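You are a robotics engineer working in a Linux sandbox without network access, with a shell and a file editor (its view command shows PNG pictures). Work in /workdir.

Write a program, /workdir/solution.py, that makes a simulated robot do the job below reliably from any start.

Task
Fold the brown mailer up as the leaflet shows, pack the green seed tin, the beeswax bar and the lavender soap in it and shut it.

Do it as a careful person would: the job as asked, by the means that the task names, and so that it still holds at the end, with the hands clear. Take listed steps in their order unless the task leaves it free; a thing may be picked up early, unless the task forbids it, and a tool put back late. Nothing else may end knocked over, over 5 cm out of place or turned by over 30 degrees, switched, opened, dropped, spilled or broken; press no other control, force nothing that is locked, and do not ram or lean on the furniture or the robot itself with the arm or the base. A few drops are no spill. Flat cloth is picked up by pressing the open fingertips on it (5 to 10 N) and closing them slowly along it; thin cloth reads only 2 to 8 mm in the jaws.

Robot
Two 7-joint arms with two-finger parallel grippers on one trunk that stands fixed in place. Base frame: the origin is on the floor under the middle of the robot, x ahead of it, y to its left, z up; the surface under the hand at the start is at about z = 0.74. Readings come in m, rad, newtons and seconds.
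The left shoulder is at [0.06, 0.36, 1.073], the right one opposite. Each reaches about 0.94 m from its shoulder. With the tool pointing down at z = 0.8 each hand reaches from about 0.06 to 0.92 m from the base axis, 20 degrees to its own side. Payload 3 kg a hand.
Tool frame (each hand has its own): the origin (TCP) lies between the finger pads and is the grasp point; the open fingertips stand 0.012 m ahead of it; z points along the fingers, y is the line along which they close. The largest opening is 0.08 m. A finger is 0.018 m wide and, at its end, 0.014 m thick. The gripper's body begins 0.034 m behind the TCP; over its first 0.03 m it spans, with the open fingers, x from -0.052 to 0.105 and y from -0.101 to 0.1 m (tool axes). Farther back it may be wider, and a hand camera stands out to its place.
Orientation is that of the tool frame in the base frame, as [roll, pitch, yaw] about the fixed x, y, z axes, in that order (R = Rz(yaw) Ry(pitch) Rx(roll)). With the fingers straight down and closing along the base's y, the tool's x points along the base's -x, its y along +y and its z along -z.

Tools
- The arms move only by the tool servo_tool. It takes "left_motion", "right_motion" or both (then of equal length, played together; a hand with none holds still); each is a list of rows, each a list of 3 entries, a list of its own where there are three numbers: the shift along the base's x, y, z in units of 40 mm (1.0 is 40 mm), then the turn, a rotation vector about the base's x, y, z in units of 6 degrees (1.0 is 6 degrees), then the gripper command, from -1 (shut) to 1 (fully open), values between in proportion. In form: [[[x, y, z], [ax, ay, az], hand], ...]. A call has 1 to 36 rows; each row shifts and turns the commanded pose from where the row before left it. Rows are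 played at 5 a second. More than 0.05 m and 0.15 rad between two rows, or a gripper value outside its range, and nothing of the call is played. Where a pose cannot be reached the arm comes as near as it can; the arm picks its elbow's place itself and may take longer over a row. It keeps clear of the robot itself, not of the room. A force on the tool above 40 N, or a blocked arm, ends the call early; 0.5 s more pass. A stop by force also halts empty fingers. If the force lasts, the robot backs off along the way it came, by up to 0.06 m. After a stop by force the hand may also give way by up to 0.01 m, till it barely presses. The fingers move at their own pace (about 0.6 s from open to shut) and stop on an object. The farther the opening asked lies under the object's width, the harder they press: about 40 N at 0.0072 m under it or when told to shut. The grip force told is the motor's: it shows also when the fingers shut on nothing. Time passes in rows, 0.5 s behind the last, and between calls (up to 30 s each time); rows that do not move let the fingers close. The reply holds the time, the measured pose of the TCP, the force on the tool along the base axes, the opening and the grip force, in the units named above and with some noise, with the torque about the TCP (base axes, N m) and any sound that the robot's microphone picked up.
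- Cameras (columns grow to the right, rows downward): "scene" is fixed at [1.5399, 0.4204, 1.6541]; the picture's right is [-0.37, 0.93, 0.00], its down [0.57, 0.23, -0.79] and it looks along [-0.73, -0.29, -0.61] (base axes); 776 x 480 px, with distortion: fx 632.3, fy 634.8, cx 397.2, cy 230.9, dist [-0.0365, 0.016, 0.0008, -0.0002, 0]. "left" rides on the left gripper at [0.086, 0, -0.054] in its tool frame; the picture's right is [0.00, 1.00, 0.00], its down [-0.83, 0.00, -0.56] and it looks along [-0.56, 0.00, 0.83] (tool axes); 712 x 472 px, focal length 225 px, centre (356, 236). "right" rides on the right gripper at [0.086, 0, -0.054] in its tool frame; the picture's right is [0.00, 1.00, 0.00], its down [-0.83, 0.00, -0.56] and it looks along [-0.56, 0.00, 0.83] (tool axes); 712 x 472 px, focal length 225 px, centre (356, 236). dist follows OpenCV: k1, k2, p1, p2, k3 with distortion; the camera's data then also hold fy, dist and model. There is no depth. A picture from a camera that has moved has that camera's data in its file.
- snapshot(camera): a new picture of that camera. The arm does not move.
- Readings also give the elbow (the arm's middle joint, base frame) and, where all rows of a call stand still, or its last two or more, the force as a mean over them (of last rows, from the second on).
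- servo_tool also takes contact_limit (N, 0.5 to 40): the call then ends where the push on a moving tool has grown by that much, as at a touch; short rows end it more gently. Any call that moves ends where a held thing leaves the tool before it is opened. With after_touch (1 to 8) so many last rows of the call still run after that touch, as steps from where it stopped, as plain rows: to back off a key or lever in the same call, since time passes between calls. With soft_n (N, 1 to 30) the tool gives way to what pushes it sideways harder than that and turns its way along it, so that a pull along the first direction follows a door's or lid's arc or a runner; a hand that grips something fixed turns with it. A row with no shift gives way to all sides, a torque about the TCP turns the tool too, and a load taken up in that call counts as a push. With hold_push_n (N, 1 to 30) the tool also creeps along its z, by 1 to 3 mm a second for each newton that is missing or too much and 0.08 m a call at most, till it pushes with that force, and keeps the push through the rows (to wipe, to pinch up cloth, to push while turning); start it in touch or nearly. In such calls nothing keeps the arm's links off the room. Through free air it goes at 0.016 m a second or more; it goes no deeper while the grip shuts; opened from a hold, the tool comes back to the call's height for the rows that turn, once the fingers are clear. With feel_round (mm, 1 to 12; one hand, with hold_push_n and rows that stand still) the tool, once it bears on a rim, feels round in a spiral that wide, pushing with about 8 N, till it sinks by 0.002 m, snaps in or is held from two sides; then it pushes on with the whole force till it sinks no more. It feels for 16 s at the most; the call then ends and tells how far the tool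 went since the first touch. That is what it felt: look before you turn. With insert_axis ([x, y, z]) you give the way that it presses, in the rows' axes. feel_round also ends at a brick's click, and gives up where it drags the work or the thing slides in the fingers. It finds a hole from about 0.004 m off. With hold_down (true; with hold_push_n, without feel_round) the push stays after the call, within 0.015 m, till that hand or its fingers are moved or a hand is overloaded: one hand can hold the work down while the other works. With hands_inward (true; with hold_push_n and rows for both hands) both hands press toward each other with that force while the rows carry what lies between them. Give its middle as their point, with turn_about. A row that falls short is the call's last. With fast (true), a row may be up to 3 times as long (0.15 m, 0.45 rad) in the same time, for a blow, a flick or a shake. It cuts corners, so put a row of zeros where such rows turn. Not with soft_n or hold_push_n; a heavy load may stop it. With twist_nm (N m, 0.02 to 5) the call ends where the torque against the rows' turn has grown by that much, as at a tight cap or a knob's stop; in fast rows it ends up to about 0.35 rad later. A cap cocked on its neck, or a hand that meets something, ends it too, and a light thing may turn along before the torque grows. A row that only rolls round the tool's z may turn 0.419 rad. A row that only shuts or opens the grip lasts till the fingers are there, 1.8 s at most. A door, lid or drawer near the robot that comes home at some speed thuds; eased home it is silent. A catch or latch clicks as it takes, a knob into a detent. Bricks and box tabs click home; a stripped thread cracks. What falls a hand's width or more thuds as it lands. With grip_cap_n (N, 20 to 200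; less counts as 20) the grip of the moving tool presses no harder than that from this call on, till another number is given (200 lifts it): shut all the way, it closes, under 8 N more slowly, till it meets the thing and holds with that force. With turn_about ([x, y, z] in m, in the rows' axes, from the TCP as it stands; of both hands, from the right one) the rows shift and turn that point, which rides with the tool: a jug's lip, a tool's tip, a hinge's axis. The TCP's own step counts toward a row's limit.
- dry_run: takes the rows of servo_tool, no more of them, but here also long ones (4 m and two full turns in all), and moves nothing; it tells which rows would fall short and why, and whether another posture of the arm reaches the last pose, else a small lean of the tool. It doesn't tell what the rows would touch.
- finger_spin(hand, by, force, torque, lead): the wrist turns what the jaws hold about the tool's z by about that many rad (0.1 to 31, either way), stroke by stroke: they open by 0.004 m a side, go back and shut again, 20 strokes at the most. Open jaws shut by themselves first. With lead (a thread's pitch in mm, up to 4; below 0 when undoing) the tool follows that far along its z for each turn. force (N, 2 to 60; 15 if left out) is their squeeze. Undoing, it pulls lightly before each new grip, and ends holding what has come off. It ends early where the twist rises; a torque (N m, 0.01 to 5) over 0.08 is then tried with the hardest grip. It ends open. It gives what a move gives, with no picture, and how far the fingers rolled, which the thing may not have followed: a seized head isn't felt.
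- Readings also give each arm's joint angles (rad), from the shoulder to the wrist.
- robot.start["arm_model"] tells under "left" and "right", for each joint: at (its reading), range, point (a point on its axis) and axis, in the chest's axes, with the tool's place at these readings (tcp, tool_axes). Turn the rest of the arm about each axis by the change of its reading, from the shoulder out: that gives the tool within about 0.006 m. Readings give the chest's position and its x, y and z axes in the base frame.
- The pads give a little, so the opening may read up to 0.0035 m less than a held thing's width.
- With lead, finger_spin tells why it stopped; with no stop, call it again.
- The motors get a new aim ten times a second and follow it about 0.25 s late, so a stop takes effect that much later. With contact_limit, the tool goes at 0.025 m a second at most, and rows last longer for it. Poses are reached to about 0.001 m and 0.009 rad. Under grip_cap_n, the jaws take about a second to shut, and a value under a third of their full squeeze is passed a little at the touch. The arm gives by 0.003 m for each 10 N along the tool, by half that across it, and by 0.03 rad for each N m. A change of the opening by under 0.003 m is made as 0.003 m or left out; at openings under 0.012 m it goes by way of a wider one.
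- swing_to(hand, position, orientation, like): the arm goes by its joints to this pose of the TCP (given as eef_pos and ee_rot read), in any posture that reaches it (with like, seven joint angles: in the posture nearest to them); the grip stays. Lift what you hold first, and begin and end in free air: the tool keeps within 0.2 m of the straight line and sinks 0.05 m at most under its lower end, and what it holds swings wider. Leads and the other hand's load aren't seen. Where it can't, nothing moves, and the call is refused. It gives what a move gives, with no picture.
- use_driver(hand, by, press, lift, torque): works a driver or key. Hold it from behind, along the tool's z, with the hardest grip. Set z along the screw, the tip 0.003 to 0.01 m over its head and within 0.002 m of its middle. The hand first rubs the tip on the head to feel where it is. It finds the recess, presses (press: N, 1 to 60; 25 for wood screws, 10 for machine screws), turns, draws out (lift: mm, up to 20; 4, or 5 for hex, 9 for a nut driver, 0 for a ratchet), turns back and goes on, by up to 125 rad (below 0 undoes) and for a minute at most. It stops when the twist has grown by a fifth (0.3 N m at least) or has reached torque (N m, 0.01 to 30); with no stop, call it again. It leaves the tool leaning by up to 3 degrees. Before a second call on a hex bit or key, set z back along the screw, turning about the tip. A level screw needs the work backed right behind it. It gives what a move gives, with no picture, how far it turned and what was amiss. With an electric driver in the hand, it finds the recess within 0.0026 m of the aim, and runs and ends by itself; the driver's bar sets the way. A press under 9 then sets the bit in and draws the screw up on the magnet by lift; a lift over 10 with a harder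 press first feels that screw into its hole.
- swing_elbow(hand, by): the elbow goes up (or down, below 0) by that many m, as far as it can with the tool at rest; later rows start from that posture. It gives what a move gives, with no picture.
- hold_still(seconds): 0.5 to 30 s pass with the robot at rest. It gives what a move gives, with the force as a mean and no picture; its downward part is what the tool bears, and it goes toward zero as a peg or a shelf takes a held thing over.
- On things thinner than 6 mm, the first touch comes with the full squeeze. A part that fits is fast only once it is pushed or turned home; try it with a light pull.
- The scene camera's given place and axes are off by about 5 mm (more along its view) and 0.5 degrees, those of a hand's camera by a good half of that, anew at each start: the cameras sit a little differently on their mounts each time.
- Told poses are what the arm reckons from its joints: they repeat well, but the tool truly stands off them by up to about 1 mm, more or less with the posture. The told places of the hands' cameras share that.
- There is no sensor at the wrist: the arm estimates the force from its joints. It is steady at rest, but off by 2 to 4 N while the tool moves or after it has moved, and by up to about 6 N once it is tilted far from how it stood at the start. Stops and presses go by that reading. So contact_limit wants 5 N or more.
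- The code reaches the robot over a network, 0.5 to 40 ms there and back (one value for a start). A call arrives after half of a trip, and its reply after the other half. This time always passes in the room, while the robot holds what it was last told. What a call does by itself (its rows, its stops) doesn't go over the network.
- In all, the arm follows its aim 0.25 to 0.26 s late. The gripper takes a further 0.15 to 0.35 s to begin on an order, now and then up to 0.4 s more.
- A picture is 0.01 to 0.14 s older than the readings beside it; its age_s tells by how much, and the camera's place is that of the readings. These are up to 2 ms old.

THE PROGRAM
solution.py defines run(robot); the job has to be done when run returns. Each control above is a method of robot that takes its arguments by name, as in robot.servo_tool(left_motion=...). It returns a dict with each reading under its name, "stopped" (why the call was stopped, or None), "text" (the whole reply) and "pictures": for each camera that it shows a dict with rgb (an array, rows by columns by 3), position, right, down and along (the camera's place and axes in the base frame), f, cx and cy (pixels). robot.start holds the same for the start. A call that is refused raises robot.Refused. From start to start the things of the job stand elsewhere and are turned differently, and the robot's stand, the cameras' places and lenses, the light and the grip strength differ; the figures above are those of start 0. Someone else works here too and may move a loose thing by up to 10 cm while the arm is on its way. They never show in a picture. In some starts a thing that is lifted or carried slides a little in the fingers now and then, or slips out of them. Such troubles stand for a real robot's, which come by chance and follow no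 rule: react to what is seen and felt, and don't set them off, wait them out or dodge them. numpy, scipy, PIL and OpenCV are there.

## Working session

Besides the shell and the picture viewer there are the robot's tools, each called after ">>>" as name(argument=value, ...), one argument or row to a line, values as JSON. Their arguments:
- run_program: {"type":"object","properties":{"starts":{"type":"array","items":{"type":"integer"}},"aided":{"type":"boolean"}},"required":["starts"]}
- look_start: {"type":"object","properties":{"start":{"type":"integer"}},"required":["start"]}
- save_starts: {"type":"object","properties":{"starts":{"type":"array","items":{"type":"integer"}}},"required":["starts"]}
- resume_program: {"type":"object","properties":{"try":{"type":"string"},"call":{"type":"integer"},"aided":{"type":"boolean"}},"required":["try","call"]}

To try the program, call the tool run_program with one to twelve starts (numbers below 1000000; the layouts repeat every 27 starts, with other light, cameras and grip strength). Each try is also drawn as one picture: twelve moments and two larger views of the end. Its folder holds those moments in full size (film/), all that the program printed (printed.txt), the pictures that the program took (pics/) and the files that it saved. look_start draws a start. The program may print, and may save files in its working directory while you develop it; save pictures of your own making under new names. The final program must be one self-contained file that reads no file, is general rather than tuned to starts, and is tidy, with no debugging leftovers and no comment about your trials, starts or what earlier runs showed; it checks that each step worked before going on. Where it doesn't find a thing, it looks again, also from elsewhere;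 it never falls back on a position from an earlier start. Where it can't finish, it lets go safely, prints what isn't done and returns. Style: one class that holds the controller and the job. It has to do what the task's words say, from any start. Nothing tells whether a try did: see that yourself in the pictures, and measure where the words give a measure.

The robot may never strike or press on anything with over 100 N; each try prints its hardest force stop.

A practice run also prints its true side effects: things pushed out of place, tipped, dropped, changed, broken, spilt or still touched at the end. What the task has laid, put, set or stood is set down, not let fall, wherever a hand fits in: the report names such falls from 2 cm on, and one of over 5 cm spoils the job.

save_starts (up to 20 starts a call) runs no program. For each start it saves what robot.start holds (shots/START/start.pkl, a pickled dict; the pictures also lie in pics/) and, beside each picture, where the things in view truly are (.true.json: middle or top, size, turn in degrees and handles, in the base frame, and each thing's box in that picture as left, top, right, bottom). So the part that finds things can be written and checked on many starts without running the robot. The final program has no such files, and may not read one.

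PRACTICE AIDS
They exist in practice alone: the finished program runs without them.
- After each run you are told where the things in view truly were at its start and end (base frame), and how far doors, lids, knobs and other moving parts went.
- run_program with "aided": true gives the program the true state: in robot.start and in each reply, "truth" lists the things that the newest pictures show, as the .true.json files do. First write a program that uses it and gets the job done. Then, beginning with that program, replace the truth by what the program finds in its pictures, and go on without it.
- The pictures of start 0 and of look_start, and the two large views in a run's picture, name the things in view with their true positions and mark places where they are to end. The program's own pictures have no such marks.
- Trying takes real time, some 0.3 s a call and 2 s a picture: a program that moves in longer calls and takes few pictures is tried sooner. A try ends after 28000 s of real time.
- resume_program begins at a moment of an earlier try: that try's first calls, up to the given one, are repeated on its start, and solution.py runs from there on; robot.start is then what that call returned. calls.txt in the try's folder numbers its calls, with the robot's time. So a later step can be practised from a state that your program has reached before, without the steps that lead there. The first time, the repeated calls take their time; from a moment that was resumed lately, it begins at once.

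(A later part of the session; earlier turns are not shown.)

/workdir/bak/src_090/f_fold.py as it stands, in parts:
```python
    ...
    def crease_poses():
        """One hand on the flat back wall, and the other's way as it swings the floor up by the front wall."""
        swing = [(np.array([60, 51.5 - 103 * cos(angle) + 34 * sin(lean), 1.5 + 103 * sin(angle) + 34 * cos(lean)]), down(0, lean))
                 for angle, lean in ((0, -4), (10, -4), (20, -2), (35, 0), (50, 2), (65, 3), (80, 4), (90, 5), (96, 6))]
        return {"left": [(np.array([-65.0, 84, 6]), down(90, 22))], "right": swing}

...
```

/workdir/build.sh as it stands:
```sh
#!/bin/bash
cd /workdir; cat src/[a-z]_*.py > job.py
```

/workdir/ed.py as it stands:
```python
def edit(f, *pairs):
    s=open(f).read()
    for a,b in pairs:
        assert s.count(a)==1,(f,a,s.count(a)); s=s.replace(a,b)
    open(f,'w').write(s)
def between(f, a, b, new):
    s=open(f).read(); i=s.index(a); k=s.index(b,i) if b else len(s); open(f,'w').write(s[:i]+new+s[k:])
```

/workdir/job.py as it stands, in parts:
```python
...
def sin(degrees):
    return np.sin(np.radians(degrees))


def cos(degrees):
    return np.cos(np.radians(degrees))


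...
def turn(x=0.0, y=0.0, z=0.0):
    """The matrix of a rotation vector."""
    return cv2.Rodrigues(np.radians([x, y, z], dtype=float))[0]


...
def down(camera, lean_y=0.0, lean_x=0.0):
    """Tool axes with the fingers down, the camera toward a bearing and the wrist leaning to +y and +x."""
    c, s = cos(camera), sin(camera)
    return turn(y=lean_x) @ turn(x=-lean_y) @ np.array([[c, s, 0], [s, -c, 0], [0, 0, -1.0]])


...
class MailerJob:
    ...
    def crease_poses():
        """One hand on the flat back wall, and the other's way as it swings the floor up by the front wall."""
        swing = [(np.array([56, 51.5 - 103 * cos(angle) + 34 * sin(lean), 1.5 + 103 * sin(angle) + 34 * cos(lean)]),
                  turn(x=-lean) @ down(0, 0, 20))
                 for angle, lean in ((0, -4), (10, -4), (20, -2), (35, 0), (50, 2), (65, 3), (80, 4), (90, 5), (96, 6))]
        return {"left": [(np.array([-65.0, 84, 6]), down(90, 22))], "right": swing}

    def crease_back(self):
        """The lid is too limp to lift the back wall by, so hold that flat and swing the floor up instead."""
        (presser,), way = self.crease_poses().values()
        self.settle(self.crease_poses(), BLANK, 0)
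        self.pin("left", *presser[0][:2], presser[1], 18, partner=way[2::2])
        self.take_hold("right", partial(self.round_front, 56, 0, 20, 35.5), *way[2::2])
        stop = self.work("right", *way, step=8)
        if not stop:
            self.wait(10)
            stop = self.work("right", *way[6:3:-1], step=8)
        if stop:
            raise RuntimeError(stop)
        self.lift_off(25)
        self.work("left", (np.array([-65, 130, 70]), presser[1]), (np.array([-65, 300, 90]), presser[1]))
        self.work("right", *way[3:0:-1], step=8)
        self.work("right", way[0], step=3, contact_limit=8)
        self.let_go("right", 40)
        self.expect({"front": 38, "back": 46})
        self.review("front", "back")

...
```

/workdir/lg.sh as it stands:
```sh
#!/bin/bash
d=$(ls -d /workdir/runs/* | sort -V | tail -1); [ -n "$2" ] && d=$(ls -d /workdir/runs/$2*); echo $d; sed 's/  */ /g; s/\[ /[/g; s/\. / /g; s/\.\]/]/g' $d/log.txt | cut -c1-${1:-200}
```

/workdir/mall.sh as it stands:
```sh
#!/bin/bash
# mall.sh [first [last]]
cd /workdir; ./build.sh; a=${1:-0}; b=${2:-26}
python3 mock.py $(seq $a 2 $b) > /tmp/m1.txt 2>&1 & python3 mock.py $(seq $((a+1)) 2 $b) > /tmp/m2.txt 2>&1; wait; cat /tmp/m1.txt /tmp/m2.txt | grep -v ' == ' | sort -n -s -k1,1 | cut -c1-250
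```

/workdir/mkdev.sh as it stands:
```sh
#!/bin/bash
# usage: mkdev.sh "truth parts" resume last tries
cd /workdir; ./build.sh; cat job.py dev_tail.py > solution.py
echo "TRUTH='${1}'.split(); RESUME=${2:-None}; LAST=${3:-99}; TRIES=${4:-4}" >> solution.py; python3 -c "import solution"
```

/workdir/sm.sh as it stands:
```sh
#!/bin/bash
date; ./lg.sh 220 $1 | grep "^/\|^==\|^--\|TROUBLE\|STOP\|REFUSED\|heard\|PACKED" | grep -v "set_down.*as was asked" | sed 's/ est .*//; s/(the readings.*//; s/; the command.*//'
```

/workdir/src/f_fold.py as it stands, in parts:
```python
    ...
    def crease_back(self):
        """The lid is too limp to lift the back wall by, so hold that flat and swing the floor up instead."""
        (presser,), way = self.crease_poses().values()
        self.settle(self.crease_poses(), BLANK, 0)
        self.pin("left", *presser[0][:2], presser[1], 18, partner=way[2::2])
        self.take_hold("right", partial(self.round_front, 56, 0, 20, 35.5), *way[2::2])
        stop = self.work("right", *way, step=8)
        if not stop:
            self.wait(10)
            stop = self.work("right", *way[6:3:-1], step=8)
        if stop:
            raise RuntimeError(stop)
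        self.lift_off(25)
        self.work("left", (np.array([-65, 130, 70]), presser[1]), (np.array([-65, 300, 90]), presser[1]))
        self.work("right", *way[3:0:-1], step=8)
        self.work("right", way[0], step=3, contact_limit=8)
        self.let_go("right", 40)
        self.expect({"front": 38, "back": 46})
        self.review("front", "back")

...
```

```bash
cd /workdir && cat src/e_goods.py; grep -n "def stations" -A60 src/*.py | head -120
```

```text
    # ------------------------------------------------------------------ choosing where to work

    def stations(self, poses, outline, yaw, near, but=(), stay=0, swivels=(0, -10, 10)):
        """Places and turns of the mailer, close to these, at which the hands can take their poses; the best first.

        The poses (by hand) and the outline, which has to stay clear, are given about the mailer.
        """
        steps = np.arange(-240, 241, 12)
        places = near + np.array([(x, y, 0) for x in steps for y in steps])
        places = places[self.at(self.support, places) > 45]
        options = []
        for turned in yaw + np.array(swivels):
            spin = turn(z=turned)
            fit = np.minimum(self.room(places[:, None] + np.array(outline) @ spin.T, but).min(1) / 20, 1)
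            for hand, way in poses.items():
                for tip, axes, *gap in way:
                    tips, axes = places + spin @ tip, spin @ axes
                    outward = np.linalg.norm((tips - SHOULDER[hand])[:, :2], axis=1)
                    reach = np.minimum(self.spare_reach(hand, tips, axes), outward - 300)
                    fit = np.min([fit, reach / 25, self.hand_room(tips, axes, *gap, but=but) / 16,
                                  self.at(self.support, tips) / 25 + (tip[2] > 7)], 0)
            score = 100 * fit + self.at(self.support, places).clip(0, 120) / 2.5
            score -= np.linalg.norm((places - near) * (2, 1, 0), axis=1) / 8 + abs(turned - yaw) / 1.5
            score += stay * (turned == yaw) * (places == near).all(1)
            options += zip(score, places, itertools.repeat(turned))
        return sorted(options, key=lambda option: -option[0])

    def first_free(self, stations):
        """The best of these places and turns, given that the card must not shove anything on its way there."""
        card, best = self.local(self.card_points()), (-np.inf,)
        for score, place, yaw in stations:
            if score < best[0]:
                break
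            shift, by = place - self.centre, wrap(yaw - self.yaw)
            room = min(self.room(self.centre + t * shift + card @ turn(z=self.yaw + t * by).T).min()
                       for t in np.linspace(0.15, 1, 8))
            best = max(best, (score - 10 * max(0, 10 - room), place, yaw), key=lambda option: option[0])
        return best[1:]

    # ------------------------------------------------------------------ the goods

    def grips(self, name, leans, place=None):
        """Ways to take one of the goods, as it lies or at another place: cost, hand, world pose and the width in the jaws."""
        centre, yaw = place or self.goods[name]
        size = GOODS[name][0]
        card = self.card_points()
        card = np.c_[card, np.zeros(len(card))][card[:, 2] > 8]
        options = []
        for quarter, lean, skew, inset in itertools.product(range(4), leans, (0, -12, 12, -24, 24), (0, 9, 16)):
            width, span = size[1 - quarter % 2], size[quarter % 2]
            gap = min(80, width + 22 + abs(skew) / 2)
            if lean > 0 and (quarter % 2 or skew or inset) or quarter % 2 and (abs(skew) > 12 or inset > span / 2 - 7):
                continue
            spin = turn(z=yaw + 90 * quarter)
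            axes = spin @ turn(z=skew) @ down(0, 0, lean)
            tip = centre + spin @ (-inset, 0, 6.4 + 4.5 * sin(abs(lean))) + 5 * axes[:, 2] * (1, 1, 0)
            from_card = self.apart(self.hand_at(tip, axes, gap), card).min() if len(card) else np.inf
            room = min(self.hand_room(tip, axes, gap, but=[name]), from_card)
            cost = 0.3 * abs(lean) + 0.6 * abs(skew) + inset + 8 * (quarter % 2) + 3 * max(0, 12 - room)
            for hand in HANDS:
                spare = self.spare_reach(hand, tip, axes)
                across = max(0, -SIDE[hand] * centre[1]) / 20
                options.append((cost + across + max(0, 25 - spare) ** 2 / 12, hand, (tip, axes, gap), width))
        return sorted(options, key=lambda option: option[0])

    def pick(self, name, leans, then=()):
        """Take one of the goods with a hand that can then take these poses. Returns it, and its pose about the good."""
        later = {hand: self.effort(hand, then) if then else 0 for hand in HANDS}
        for _ in range(5):
            grips = self.grips(name, leans)
            options = [(cost + (later[hand] + self.effort(hand, [raised(pose, 70), pose])) / 3, hand, pose, width)
                       for side in HANDS for cost, hand, pose, width in [grip for grip in grips if grip[1] == side][:4]]
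            _, hand, (tip, axes, gap), width = min(options, key=lambda option: option[0])
            centre, yaw = self.goods[name]
            hold = (tip - centre) @ turn(z=yaw), turn(z=-yaw) @ axes, gap

            def pose():
                centre, yaw = self.goods[name]
                return centre + turn(z=yaw) @ hold[0], turn(z=yaw) @ hold[1], gap

            self.make_way(hand)
            self.travel(hand, raised(pose(), 70), pose())
            if self.look_at_good(name, hand) > 25:
                continue
            self.go(hand, raised(pose(), 24), step=15)
            if self.look_at_good(name, hand) < 6 and not self.go(hand, pose(), step=6, contact_limit=8) \
                    and self.look_at_good(name, hand) < 6:
                self.grip(hand, 0, 20)
                self.shift(hand, 12 * UP, step=6)
                if abs(self.opening(hand) - width + 1) < 4.5:
                    self.held = name
                    return hand, hold
                self.shift(hand, -12 * UP, step=6, contact_limit=6)
                self.grip(hand, gap)
            self.rise(hand, 70)
            self.look_at_good(name, hand)
        raise RuntimeError(f"could not take hold of the {name}")

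    def still_held(self, hand, stop):
        """Check after a move that the jaws have not lost what they carry."""
        if self.opening(hand) < 25:
            raise RuntimeError(f"the {self.held} slipped out of the jaws")
        if stop:
            raise RuntimeError(stop)

    def set_down(self, hand):
        """Lower what a hand holds till it rests, let it go and rise."""
        tip, axes = self.aim[hand]
        lowest = np.array([*tip[:2], 4 + 4.5 * np.hypot(*axes[:2, 2])])
        for _ in range(3):
            if not self.go(hand, (lowest, axes), step=4, contact_limit=6) or self.pose(hand)[0][2] < lowest[2] + 8:
                break
        self.grip(hand, self.opening(hand) + 16)
        self.rise(hand, 60)

    def awkward(self, name, place=None):
        """What it costs to take one of the goods in the way that it is packed."""
        return self.grips(name, (5,), place)[0][0]

    def in_the_way(self):
        return [name for name, (centre, _) in self.goods.items()
                if name not in self.stowed and (self.at(self.siding, centre) < 30 or self.awkward(name) > 45)]

    def clear_table(self):
        """Move the goods out of the way of the work; one that lies far off is drawn nearer first, if that helps."""
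        for _ in range(2 * len(GOODS)):
            if not self.in_the_way():
                break
            name = min(self.in_the_way(), key=lambda name: np.linalg.norm(self.goods[name][0]))
            hand, hold = self.pick(name, (0, -15, -28, -36, -42))
            lean, options = np.degrees(np.arccos(min(1, -hold[1][2, 2]))), []
            for rank, spot in enumerate(self.spots(hand, lean)):
                options += [(cost + 6 * rank, *more) for cost, *more in self.carries(hand, hold, spot)]
                if min(option[0] for option in options) < 40:
                    break
            _, way, place = min(options, key=lambda option: option[0])
            self.still_held(hand, self.go(hand, *way[:-1], raised(way[-1], 10), step=25))
            self.set_down(hand)
            if lean < 10 or np.linalg.norm(place[0] - self.goods[name][0]) < 20:
                self.stowed.add(name)
            self.goods[name], self.held = place, None
            self.look_at_good(name, hand)
        self.review()

    def spots(self, hand, lean):
        """Free places for what a hand holds, the best first: beside the work and then, for a leaning hand, on the way there."""
        others = [np.linalg.norm(PLANE - centre, axis=2) - 84 for name, (centre, _) in self.goods.items() if name != self.held]
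        reach, away = np.linalg.norm(GRID - SHOULDER[hand][:2], axis=2), np.linalg.norm(PLANE - self.work_place[0], axis=2)
        free = np.min([self.support - 38, self.room(PLANE, GOODS) - 90, *others], 0)
        beside = np.min([free, self.siding - 40, reach - 330 - 9 * lean, 740 - reach, 420 - away], 0)
        beside = beside.clip(None, 4) - (reach + 2 * away) / 300
        nearer = np.minimum(free, 690 - reach).clip(None, 4) - np.linalg.norm(PLANE - self.goods[self.held][0], axis=2) / 100
        for score in [beside] * 4 + [nearer] * 2:
            if score is beside and lean > 10 and score.max() < -5 or score is nearer and lean < 10:
                continue
            spot = PLANE[np.unravel_index(score.argmax(), score.shape)]
            yield spot + 3 * self.at(self.footprint(), spot) * UP
            score[np.linalg.norm(PLANE - spot, axis=2) < 60] = -np.inf

    def carries(self, hand, hold, spot):
        """Ways to carry what a hand holds low over the table to a spot: cost, poses, and how it then lies."""
        centre, yaw = self.goods[self.held]
        around = self.surroundings(hand)
        bend = (self.work_place[0] - (centre + spot) / 2) * (np.linalg.norm(spot - centre) > 250)
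        for by in sorted(range(-180, 181, 30), key=abs):
            way = []
            for t, rise in [(t, 36) for t in np.linspace(0, 1, 10)] + [(1, 0), (1, 60)]:
                spin = turn(z=yaw + by * np.clip(2 * t - 0.2, 0, 1))
                way.append((centre + (spot - centre) * t + 2 * t * (1 - t) * bend + spin @ hold[0] + rise * UP, spin @ hold[1]))
            legs = [(np.linspace(start, end, 6), axes) for (start, _), (end, axes) in zip(way, way[1:])]
            room = min(min(self.hand_room(tips, axes, hold[2] - 10).min(), self.room(tips).min() - 30) for tips, axes in legs[1:])
            cost = abs(by) / 15 + min(self.awkward(self.held, (spot, yaw + by)), 80)
            cost += 1000 - room if room < 8 else self.follow(hand, self.joints(hand), way, around)[0]
            yield cost, way[:-1], (spot, yaw + by)
            if cost < 15:
                return

    def pack(self, name):
        """Put one of the goods in the mailer, unless it lies there; from then on it is part of it."""
        def inside():
            return (np.abs(self.local(self.goods[name][0])[:2]) < (64, 30)).all()

        if not inside():
            self.put_in(name)
        if inside():
            del self.goods[name]

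    def put_in(self, name):
        """Set one of the goods down in the mailer and slide it to its place, clear of the next one."""
        side, release, rest = PLACES[name]
        width = GOODS[name][0][1]
        axes = down(-90, -5)
        over, low = (np.array([release, -4.0, 100]), axes), (np.array([release, 1, 17 if side else 22.5]), axes)
        start, end = (release - side * (width / 2 + 22), rest - side * (width / 2 + 12))
        slide = [(np.array([x, 1, 17]), axes) for x in (start, end, end - side * 8)]
        out = [(np.array([0, y, z]), axes) for y, z in ((-4, 70), (-4, 120), (-34, 150))]
        hand, _ = self.pick(name, (5,), [self.world(pose) for pose in (over, low, *slide[:2], out[-1])])
        self.still_held(hand, self.rise(hand, 70))
        self.come(hand, (np.array([release, -45.0, 105]), axes), over, low, *slide[:2], out[-1])
        self.look()
        self.still_held(hand, self.work(hand, over, raised(low, 20), step=15))
        self.work(hand, low, step=5, contact_limit=8)
        self.grip(hand, width + 7)
        self.work(hand, raised(low, 15), step=5)
        if side:
            self.work(hand, raised(slide[0], 15), step=10)
            self.grip(hand, 0)
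            self.work(hand, *slide, step=5)
        self.work(hand, *out[:2], step=20)
        self.goods[name], self.held = (self.centre + turn(z=self.yaw) @ (rest, 0, 3), self.yaw + 90), None
        self.look_at_good(name, hand)
        self.shift(hand, turn(z=self.yaw) @ (out[2][0] - out[1][0]))

src/e_goods.py:3:    def stations(self, poses, outline, yaw, near, but=(), stay=0, swivels=(0, -10, 10)):
src/e_goods.py-4-        """Places and turns of the mailer, close to these, at which the hands can take their poses; the best first.
src/e_goods.py-5-
src/e_goods.py-6-        The poses (by hand) and the outline, which has to stay clear, are given about the mailer.
src/e_goods.py-7-        """
src/e_goods.py-8-        steps = np.arange(-240, 241, 12)
src/e_goods.py-9-        places = near + np.array([(x, y, 0) for x in steps for y in steps])
src/e_goods.py-10-        places = places[self.at(self.support, places) > 45]
src/e_goods.py-11-        options = []
src/e_goods.py-12-        for turned in yaw + np.array(swivels):
src/e_goods.py-13-            spin = turn(z=turned)
src/e_goods.py-14-            fit = np.minimum(self.room(places[:, None] + np.array(outline) @ spin.T, but).min(1) / 20, 1)
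src/e_goods.py-15-            for hand, way in poses.items():
src/e_goods.py-16-                for tip, axes, *gap in way:
src/e_goods.py-17-                    tips, axes = places + spin @ tip, spin @ axes
src/e_goods.py-18-                    outward = np.linalg.norm((tips - SHOULDER[hand])[:, :2], axis=1)
src/e_goods.py-19-                    reach = np.minimum(self.spare_reach(hand, tips, axes), outward - 300)
src/e_goods.py-20-                    fit = np.min([fit, reach / 25, self.hand_room(tips, axes, *gap, but=but) / 16,
src/e_goods.py-21-                                  self.at(self.support, tips) / 25 + (tip[2] > 7)], 0)
src/e_goods.py-22-            score = 100 * fit + self.at(self.support, places).clip(0, 120) / 2.5
src/e_goods.py-23-            score -= np.linalg.norm((places - near) * (2, 1, 0), axis=1) / 8 + abs(turned - yaw) / 1.5
src/e_goods.py-24-            score += stay * (turned == yaw) * (places == near).all(1)
src/e_goods.py-25-            options += zip(score, places, itertools.repeat(turned))
src/e_goods.py-26-        return sorted(options, key=lambda option: -option[0])
src/e_goods.py-27-
src/e_goods.py-28-    def first_free(self, stations):
src/e_goods.py-29-        """The best of these places and turns, given that the card must not shove anything on its way there."""
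src/e_goods.py-30-        card, best = self.local(self.card_points()), (-np.inf,)
src/e_goods.py-31-        for score, place, yaw in stations:
src/e_goods.py-32-            if score < best[0]:
src/e_goods.py-33-                break
src/e_goods.py-34-            shift, by = place - self.centre, wrap(yaw - self.yaw)
src/e_goods.py-35-            room = min(self.room(self.centre + t * shift + card @ turn(z=self.yaw + t * by).T).min()
src/e_goods.py-36-                       for t in np.linspace(0.15, 1, 8))
src/e_goods.py-37-            best = max(best, (score - 10 * max(0, 10 - room), place, yaw), key=lambda option: option[0])
src/e_goods.py-38-        return best[1:]
src/e_goods.py-39-
src/e_goods.py-40-    # ------------------------------------------------------------------ the goods
src/e_goods.py-41-
src/e_goods.py-42-    def grips(self, name, leans, place=None):
src/e_goods.py-43-        """Ways to take one of the goods, as it lies or at another place: cost, hand, world pose and the width in the jaws."""
src/e_goods.py-44-        centre, yaw = place or self.goods[name]
src/e_goods.py-45-        size = GOODS[name][0]
src/e_goods.py-46-        card = self.card_points()
src/e_goods.py-47-        card = np.c_[card, np.zeros(len(card))][card[:, 2] > 8]
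src/e_goods.py-48-        options = []
src/e_goods.py-49-        for quarter, lean, skew, inset in itertools.product(range(4), leans, (0, -12, 12, -24, 24), (0, 9, 16)):
src/e_goods.py-50-            width, span = size[1 - quarter % 2], size[quarter % 2]
src/e_goods.py-51-            gap = min(80, width + 22 + abs(skew) / 2)
src/e_goods.py-52-            if lean > 0 and (quarter % 2 or skew or inset) or quarter % 2 and (abs(skew) > 12 or inset > span / 2 - 7):
src/e_goods.py-53-                continue
src/e_goods.py-54-            spin = turn(z=yaw + 90 * quarter)
src/e_goods.py-55-            axes = spin @ turn(z=skew) @ down(0, 0, lean)
src/e_goods.py-56-            tip = centre + spin @ (-inset, 0, 6.4 + 4.5 * sin(abs(lean))) + 5 * axes[:, 2] * (1, 1, 0)
src/e_goods.py-57-            from_card = self.apart(self.hand_at(tip, axes, gap), card).min() if len(card) else np.inf
src/e_goods.py-58-            room = min(self.hand_room(tip, axes, gap, but=[name]), from_card)
src/e_goods.py-59-            cost = 0.3 * abs(lean) + 0.6 * abs(skew) + inset + 8 * (quarter % 2) + 3 * max(0, 12 - room)
src/e_goods.py-60-            for hand in HANDS:
src/e_goods.py-61-                spare = self.spare_reach(hand, tip, axes)
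src/e_goods.py-62-                across = max(0, -SIDE[hand] * centre[1]) / 20
src/e_goods.py-63-                options.append((cost + across + max(0, 25 - spare) ** 2 / 12, hand, (tip, axes, gap), width))
```

```bash
cd /workdir && mkdir -p /tmp/old && cat bak/src_090/[a-z]_*.py > /tmp/old/job.py && cp mock.py t0.py /tmp/old/ && (cd /tmp/old && ln -sfn /workdir/shots shots && PYTHONPATH=/tmp/old:/workdir:$PYTHONPATH python3 mock.py -v 12 | cut -c1-200); ls runs | grep -E "start(12|39|66|120)$"; ./sm.sh 075_start39 2>/dev/null | head -40
```

```text
12 finding the things     [650. 282. -72.] c3 0s 
12 making room            [650. 282. -72.] c12 1s 
12 laying the blank out   [645. 120.  -5.] c30 2s 
12 raising the front wall [645. 120.  -5.] c19 1s 
12 creasing the back wall [621.  12.  -5.] c33 1s 
12 standing both walls up [621.  12.  -5.] c22 1s 
12 folding the right ears [632.  96. -90.] c32 2s 
12 folding the left ears  [632.  96. -90.] c19 1s 
12 locking the left wall  [632.  96. -90.] c53 1s 
12 locking the right wall [632.  96. -90.] c43 0s 
12 folding the right wing [632.  96. -90.] c19 1s 
12 folding the left wing  [632.  96. -90.] c21 1s 
12 folding the tuck flap  [632.  96. -90.] c24 1s 
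12 packing the green seed [632.  96. -90.] c19 1s 
12 packing the beeswax ba [632.  96. -90.] c19 1s 
12 packing the lavender s [632.  96. -90.] c17 1s 
12 shutting the lid       [656.  12.  -0.] c39 1s 
12 == calls 424 looks 57 robot 971s cpu 15s
070_start12
073_start12
074_start12
077_start66
085_start66
086_start66
087_start66
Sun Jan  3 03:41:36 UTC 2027
```

View /workdir/shots/12/pics/000_scene.png

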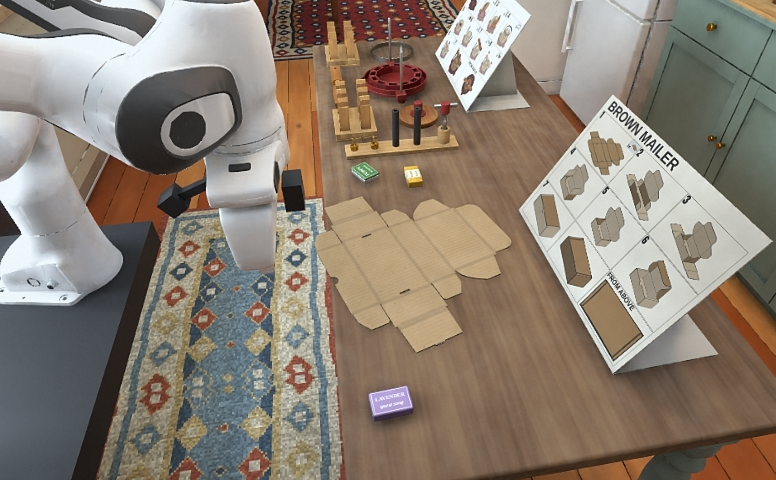

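```bash
cd /workdir && grep "####" runs/090*/log.txt; grep -n "def round_front" -A6 job.py; grep -n "def crease_poses" -A8 job.py
```

```text
#### 35.5 0 [2.5, 'MOVED 68', 2.7, 2.8, 2.8, 2.5, 'MOVED 68', 2.7, 'MOVED 67', 2.7, 2.8, 2.8]
#### 28 0 [2.8, 2.8, 2.8, 2.8, 2.8, 2.8, 2.8, 2.8, 2.8]
#### 31 0 [2.8, 2.8, 2.8, 2.8, 2.8, 2.8, 2.4, 'MOVED 88', 2.7, 2.5, 'MOVED 90']
#### 42 0 [2.7, 2.4, 'MOVED 71', 2.4, 2.5, 2.5, 2.4, 2.5, 2.5, 2.5]
#### 35.5 12 [2.9, 2.9, 2.9, 2.9, 2.9, 2.9, 2.8, 2.9, 2.9]
#### 30 12 [2.9, 2.8, 2.8, 2.8, 2.8, 2.8, 2.9, 2.8, 2.9]
#### 36 22 [2.9, 2.9, 2.9, 2.9, 2.9, 2.8, 2.8, 2.9, 2.9]
#### 31 22 [2.9, 2.9, 2.9, 2.9, 2.9, 2.9, 2.9, 2.9, 2.9]
#### 38 30 [2.9, 2.9, 2.9, 2.9, 2.9, 2.9, 2.9, 2.9, 2.9]
1256:    def round_front(self, x, camera, lean, height=38.0):
1257-        """The jaws on both faces of the front wall, from above. They lean along it, since card clings to pads set square on it."""
1258-        angle = np.clip(self.angle("front"), 78, 92)
1259-        tip = np.array([x, -51.5 - (height + 5) / np.tan(np.radians(angle)), height])
1260-        return tip, turn(x=90 - angle) @ down(camera, 0, lean)
1261-
1262-    # ------------------------------------------------------------------ holding and moving the mailer
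1491:    def crease_poses():
1492-        """One hand on the flat back wall, and the other's way as it swings the floor up by the front wall."""
1493-        swing = [(np.array([56, 51.5 - 103 * cos(angle) + 34 * sin(lean), 1.5 + 103 * sin(angle) + 34 * cos(lean)]),
1494-                  turn(x=-lean) @ down(0, 0, 20))
1495-                 for angle, lean in ((0, -4), (10, -4), (20, -2), (35, 0), (50, 2), (65, 3), (80, 4), (90, 5), (96, 6))]
1496-        return {"left": [(np.array([-65.0, 84, 6]), down(90, 22))], "right": swing}
1497-
1498-    def crease_back(self):
1499-        """The lid is too limp to lift the back wall by, so hold that flat and swing the floor up instead."""
```

```bash
cd /workdir && cat > /tmp/e3.py <<'EOF'
from ed import edit
edit("src/f_fold.py",
 ('''np.array([56, 51.5 - 103''', '''np.array([66, 51.5 - 103'''),
 ('''turn(x=-lean) @ down(0, 0, 20))''', '''turn(x=-lean) @ down(0, 0, -16))'''),
 ('''partial(self.round_front, 56, 0, 20, 35.5)''', '''partial(self.round_front, 66, 0, -16, 35.5)'''),
)
EOF
PYTHONPATH=.:$PYTHONPATH python3 /tmp/e3.py && time ./mall.sh
```

```text
 0 standing both walls up [564. -12.   0.] c22 1s limb=13[Lbulge-Rbulge fold_walls:1545]
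 1 standing both walls up [558. -28.   0.] c22 1s limb=12[Lbulge-Rbulge fold_walls:1545]
 3 standing both walls up [553. -21.  -0.] c22 1s limb=13[Lbulge-Rbulge fold_walls:1545]
 4 standing both walls up [648.  55.  -0.] c22 1s room=1[press:464<fold_walls:1534]
 6 locking the right wall [613.  95. -90.] c43 0s limb=16[Lbulge-Rbulge roll_side:1655]
 7 packing the green seed [613. 226. -90.] c18 1s miss=-23[rise:449<put_in:1169<pack:1155]
14 standing both walls up [559. -29.   0.] c22 1s limb=12[Lbulge-Rbulge fold_walls:1545]
17 standing both walls up [561.  -6.   0.] c22 1s limb=14[Lbulge-Rbulge fold_walls:1545]
20 locking the right wall [613.  97. -90.] c43 1s limb=17[Lbulge-Rbulge roll_side:1655]
22 standing both walls up [572. -25.   0.] c22 1s limb=13[Lbulge-Rbulge fold_walls:1545]
23 shutting the lid       [560. -29.  -0.] c41 1s limb=14[Lbulge-Rbulge shut:1769]
24 standing both walls up [553.   1.   0.] c22 1s limb=15[Lbulge-Rbulge fold_walls:1545]
25 standing both walls up [435. 245. -10.] c30 1s room=2[fold_walls:1551]
real	3m52.187s
user	7m26.237s
sys	0m0.754s
```

```bash
cd /tmp/old && export PYTHONPATH=/tmp/old:/workdir:$PYTHONPATH && (python3 mock.py -v $(seq 0 2 26) > /tmp/o1.txt 2>&1 & python3 mock.py -v $(seq 1 2 26) > /tmp/o2.txt 2>&1; wait); cat /tmp/o1.txt /tmp/o2.txt | grep -E "=-?[0-9]+\[|FAIL|NOTDONE" | sort -n -s -k1,1 | cut -c1-200; cat /tmp/o1.txt /tmp/o2.txt | grep -E "^ ?(4|7|25|12|9) (raising|creasing|standing|folding the right ears|shutting)" | sort -n -s -k1,1 | cut -c1-100
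```

```text
 0 standing both walls up [564. -12.   0.] c22 1s limb=13[Lbulge-Rbulge fold_walls:1541]
 1 standing both walls up [558. -28.   0.] c22 1s limb=12[Lbulge-Rbulge fold_walls:1541]
 3 standing both walls up [553. -21.  -0.] c22 1s limb=13[Lbulge-Rbulge fold_walls:1541]
 4 standing both walls up [660.  19.  -0.] c31 1s room=3[fold_walls:1547]
 6 locking the right wall [613.  95. -90.] c43 0s limb=16[Lbulge-Rbulge roll_side:1651]
 9 locking the left wall  [601.  71. -90.] c53 1s limb=18[Lbulge-Rbulge roll_side:1651]
14 standing both walls up [559. -29.   0.] c22 1s limb=12[Lbulge-Rbulge fold_walls:1541]
17 standing both walls up [561.  -6.   0.] c22 1s limb=14[Lbulge-Rbulge fold_walls:1541]
20 locking the right wall [613.  97. -90.] c43 0s limb=17[Lbulge-Rbulge roll_side:1651]
22 standing both walls up [572. -25.   0.] c22 1s limb=13[Lbulge-Rbulge fold_walls:1541]
23 shutting the lid       [560. -28.  -0.] c41 2s limb=14[Lbulge-Rbulge shut:1765]
24 standing both walls up [553.   1.   0.] c22 1s limb=15[Lbulge-Rbulge fold_walls:1541]
 4 raising the front wall [648. 127.  -0.] c23 1s 
 4 creasing the back wall [648. -17.  -0.] c34 1s 
 4 standing both walls up [660.  19.  -0.] c31 1s room=3[fold_walls:1547]
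 4 folding the right ears [656.  91. -90.] c32 2s 
 4 shutting the lid       [644.  31.  -0.] c39 2s 
 7 raising the front wall [558. 166.  -0.] c19 1s 
 7 creasing the back wall [509. 143. -10.] c38 2s 
 7 standing both walls up [509. 143. -10.] c22 1s 
 7 folding the right ears [613. 227. -90.] c32 2s 
 7 shutting the lid       [536. 131.   0.] c41 2s 
 9 raising the front wall [568.  35.   0.] c21 1s 
 9 creasing the back wall [568.  35.   0.] c21 1s 
 9 standing both walls up [568.  35.   0.] c22 1s 
 9 folding the right ears [601.  71. -90.] c32 2s 
 9 shutting the lid       [560.  35.  -0.] c41 1s 
12 raising the front wall [645. 120.  -5.] c19 0s 
12 creasing the back wall [621.  12.  -5.] c33 1s 
12 standing both walls up [621.  12.  -5.] c22 1s 
12 folding the right ears [632.  96. -90.] c32 2s 
12 shutting the lid       [656.  12.  -0.] c39 2s 
25 raising the front wall [567. 221.   0.] c19 0s 
25 creasing the back wall [531. 125.   0.] c34 2s 
25 standing both walls up [531. 221.   0.] c30 1s 
25 folding the right ears [ 553.  305. -100.] c33 2s 
25 shutting the lid       [488. 161.  -0.] c40 2s 
```

```bash
cd /workdir && (python3 mock.py -v 4 7 9 > /tmp/n1.txt & python3 mock.py -v 25 12 > /tmp/n2.txt; wait); cat /tmp/n1.txt /tmp/n2.txt | grep -E "^ ?(4|7|25|12|9) (raising|creasing|standing|folding the right ears|shutting)" | sort -n -s -k1,1 | cut -c1-100
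```

```text
 4 raising the front wall [648. 127.  -0.] c23 1s 
 4 creasing the back wall [648.  55.  -0.] c33 2s 
 4 standing both walls up [648.  55.  -0.] c22 1s room=1[press:464<fold_walls:1534]
 4 folding the right ears [656.  79. -80.] c32 1s 
 4 shutting the lid       [644.  31.   0.] c39 2s 
 7 raising the front wall [558. 166.  -0.] c19 1s 
 7 creasing the back wall [558. 142.  -0.] c38 2s 
 7 standing both walls up [558. 142.  -0.] c22 1s 
 7 folding the right ears [613. 226. -90.] c31 2s 
 7 shutting the lid       [536. 130.   0.] c40 2s 
 9 raising the front wall [568.  35.   0.] c21 1s 
 9 creasing the back wall [568.  35.   0.] c21 1s 
 9 standing both walls up [568.  35.   0.] c22 1s 
 9 folding the right ears [601.  71. -90.] c32 2s 
 9 shutting the lid       [560.  35.  -0.] c41 1s 
12 raising the front wall [645. 120.  -5.] c19 1s 
12 creasing the back wall [645.  48.  -5.] c33 1s 
12 standing both walls up [645.  48.  -5.] c22 1s 
12 folding the right ears [656. 180. -90.] c31 2s 
12 shutting the lid       [656.  13.  -0.] c42 2s 
25 raising the front wall [567. 221.   0.] c19 1s 
25 creasing the back wall [435. 221. -10.] c38 2s 
25 standing both walls up [435. 245. -10.] c30 1s room=2[fold_walls:1551]
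25 folding the right ears [ 553.  305. -100.] c33 3s 
25 shutting the lid       [488. 161.   0.] c41 2s 
```

```bash
cd /workdir && cat > /tmp/e4.py <<'EOF'
from ed import edit
edit("src/f_fold.py",
 ('''        swing = [(np.array([66, 51.5 - 103 * cos(angle) + 34 * sin(lean), 1.5 + 103 * sin(angle) + 34 * cos(lean)]),
                  turn(x=-lean) @ down(0, 0, -16))
''', '''        swing = [(np.array([60, 51.5 - 103 * cos(angle) + 34 * sin(lean), 1.5 + 103 * sin(angle) + 34 * cos(lean)]), down(0, lean))
'''),
 ('''        (presser,), way = self.crease_poses().values()
''', '''        (presser,), swing = self.crease_poses().values()
        way = [(tip + (4, 0, 0), axes @ turn(y=16)) for tip, axes in swing]
'''),
 ('''partial(self.round_front, 66, 0, -16, 35.5)''', '''partial(self.round_front, 64, 0, -16, 35.5)'''),
)
EOF
PYTHONPATH=.:$PYTHONPATH python3 /tmp/e4.py && ./build.sh && python3 -c "
from job import *
print(np.abs(down(0,5)@turn(y=16)-turn(x=-5)@down(0,0,-16)).max())" && awk 'length>132' job.py && time ./mall.sh
```

```text
0.0
 0 standing both walls up [564. -12.   0.] c22 1s limb=13[Lbulge-Rbulge fold_walls:1545]
 1 standing both walls up [558. -28.   0.] c22 1s limb=12[Lbulge-Rbulge fold_walls:1545]
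 3 standing both walls up [553. -21.  -0.] c22 1s limb=13[Lbulge-Rbulge fold_walls:1545]
 4 standing both walls up [660.  19.  -0.] c31 1s room=3[fold_walls:1551]
 6 locking the right wall [613.  95. -90.] c43 0s limb=16[Lbulge-Rbulge roll_side:1655]
14 standing both walls up [559. -29.   0.] c22 1s limb=12[Lbulge-Rbulge fold_walls:1545]
17 standing both walls up [561.  -6.   0.] c22 1s limb=14[Lbulge-Rbulge fold_walls:1545]
20 locking the right wall [613.  97. -90.] c43 0s limb=17[Lbulge-Rbulge roll_side:1655]
22 standing both walls up [572. -25.   0.] c22 1s limb=13[Lbulge-Rbulge fold_walls:1545]
23 shutting the lid       [560. -29.  -0.] c41 1s limb=14[Lbulge-Rbulge shut:1769]
24 standing both walls up [553.   1.   0.] c22 1s limb=15[Lbulge-Rbulge fold_walls:1545]
real	4m10.379s
user	7m44.248s
sys	0m0.852s
```

```bash
cd /workdir && ./mkdev.sh "trip" None 9 6
```

```text
(no output)
```

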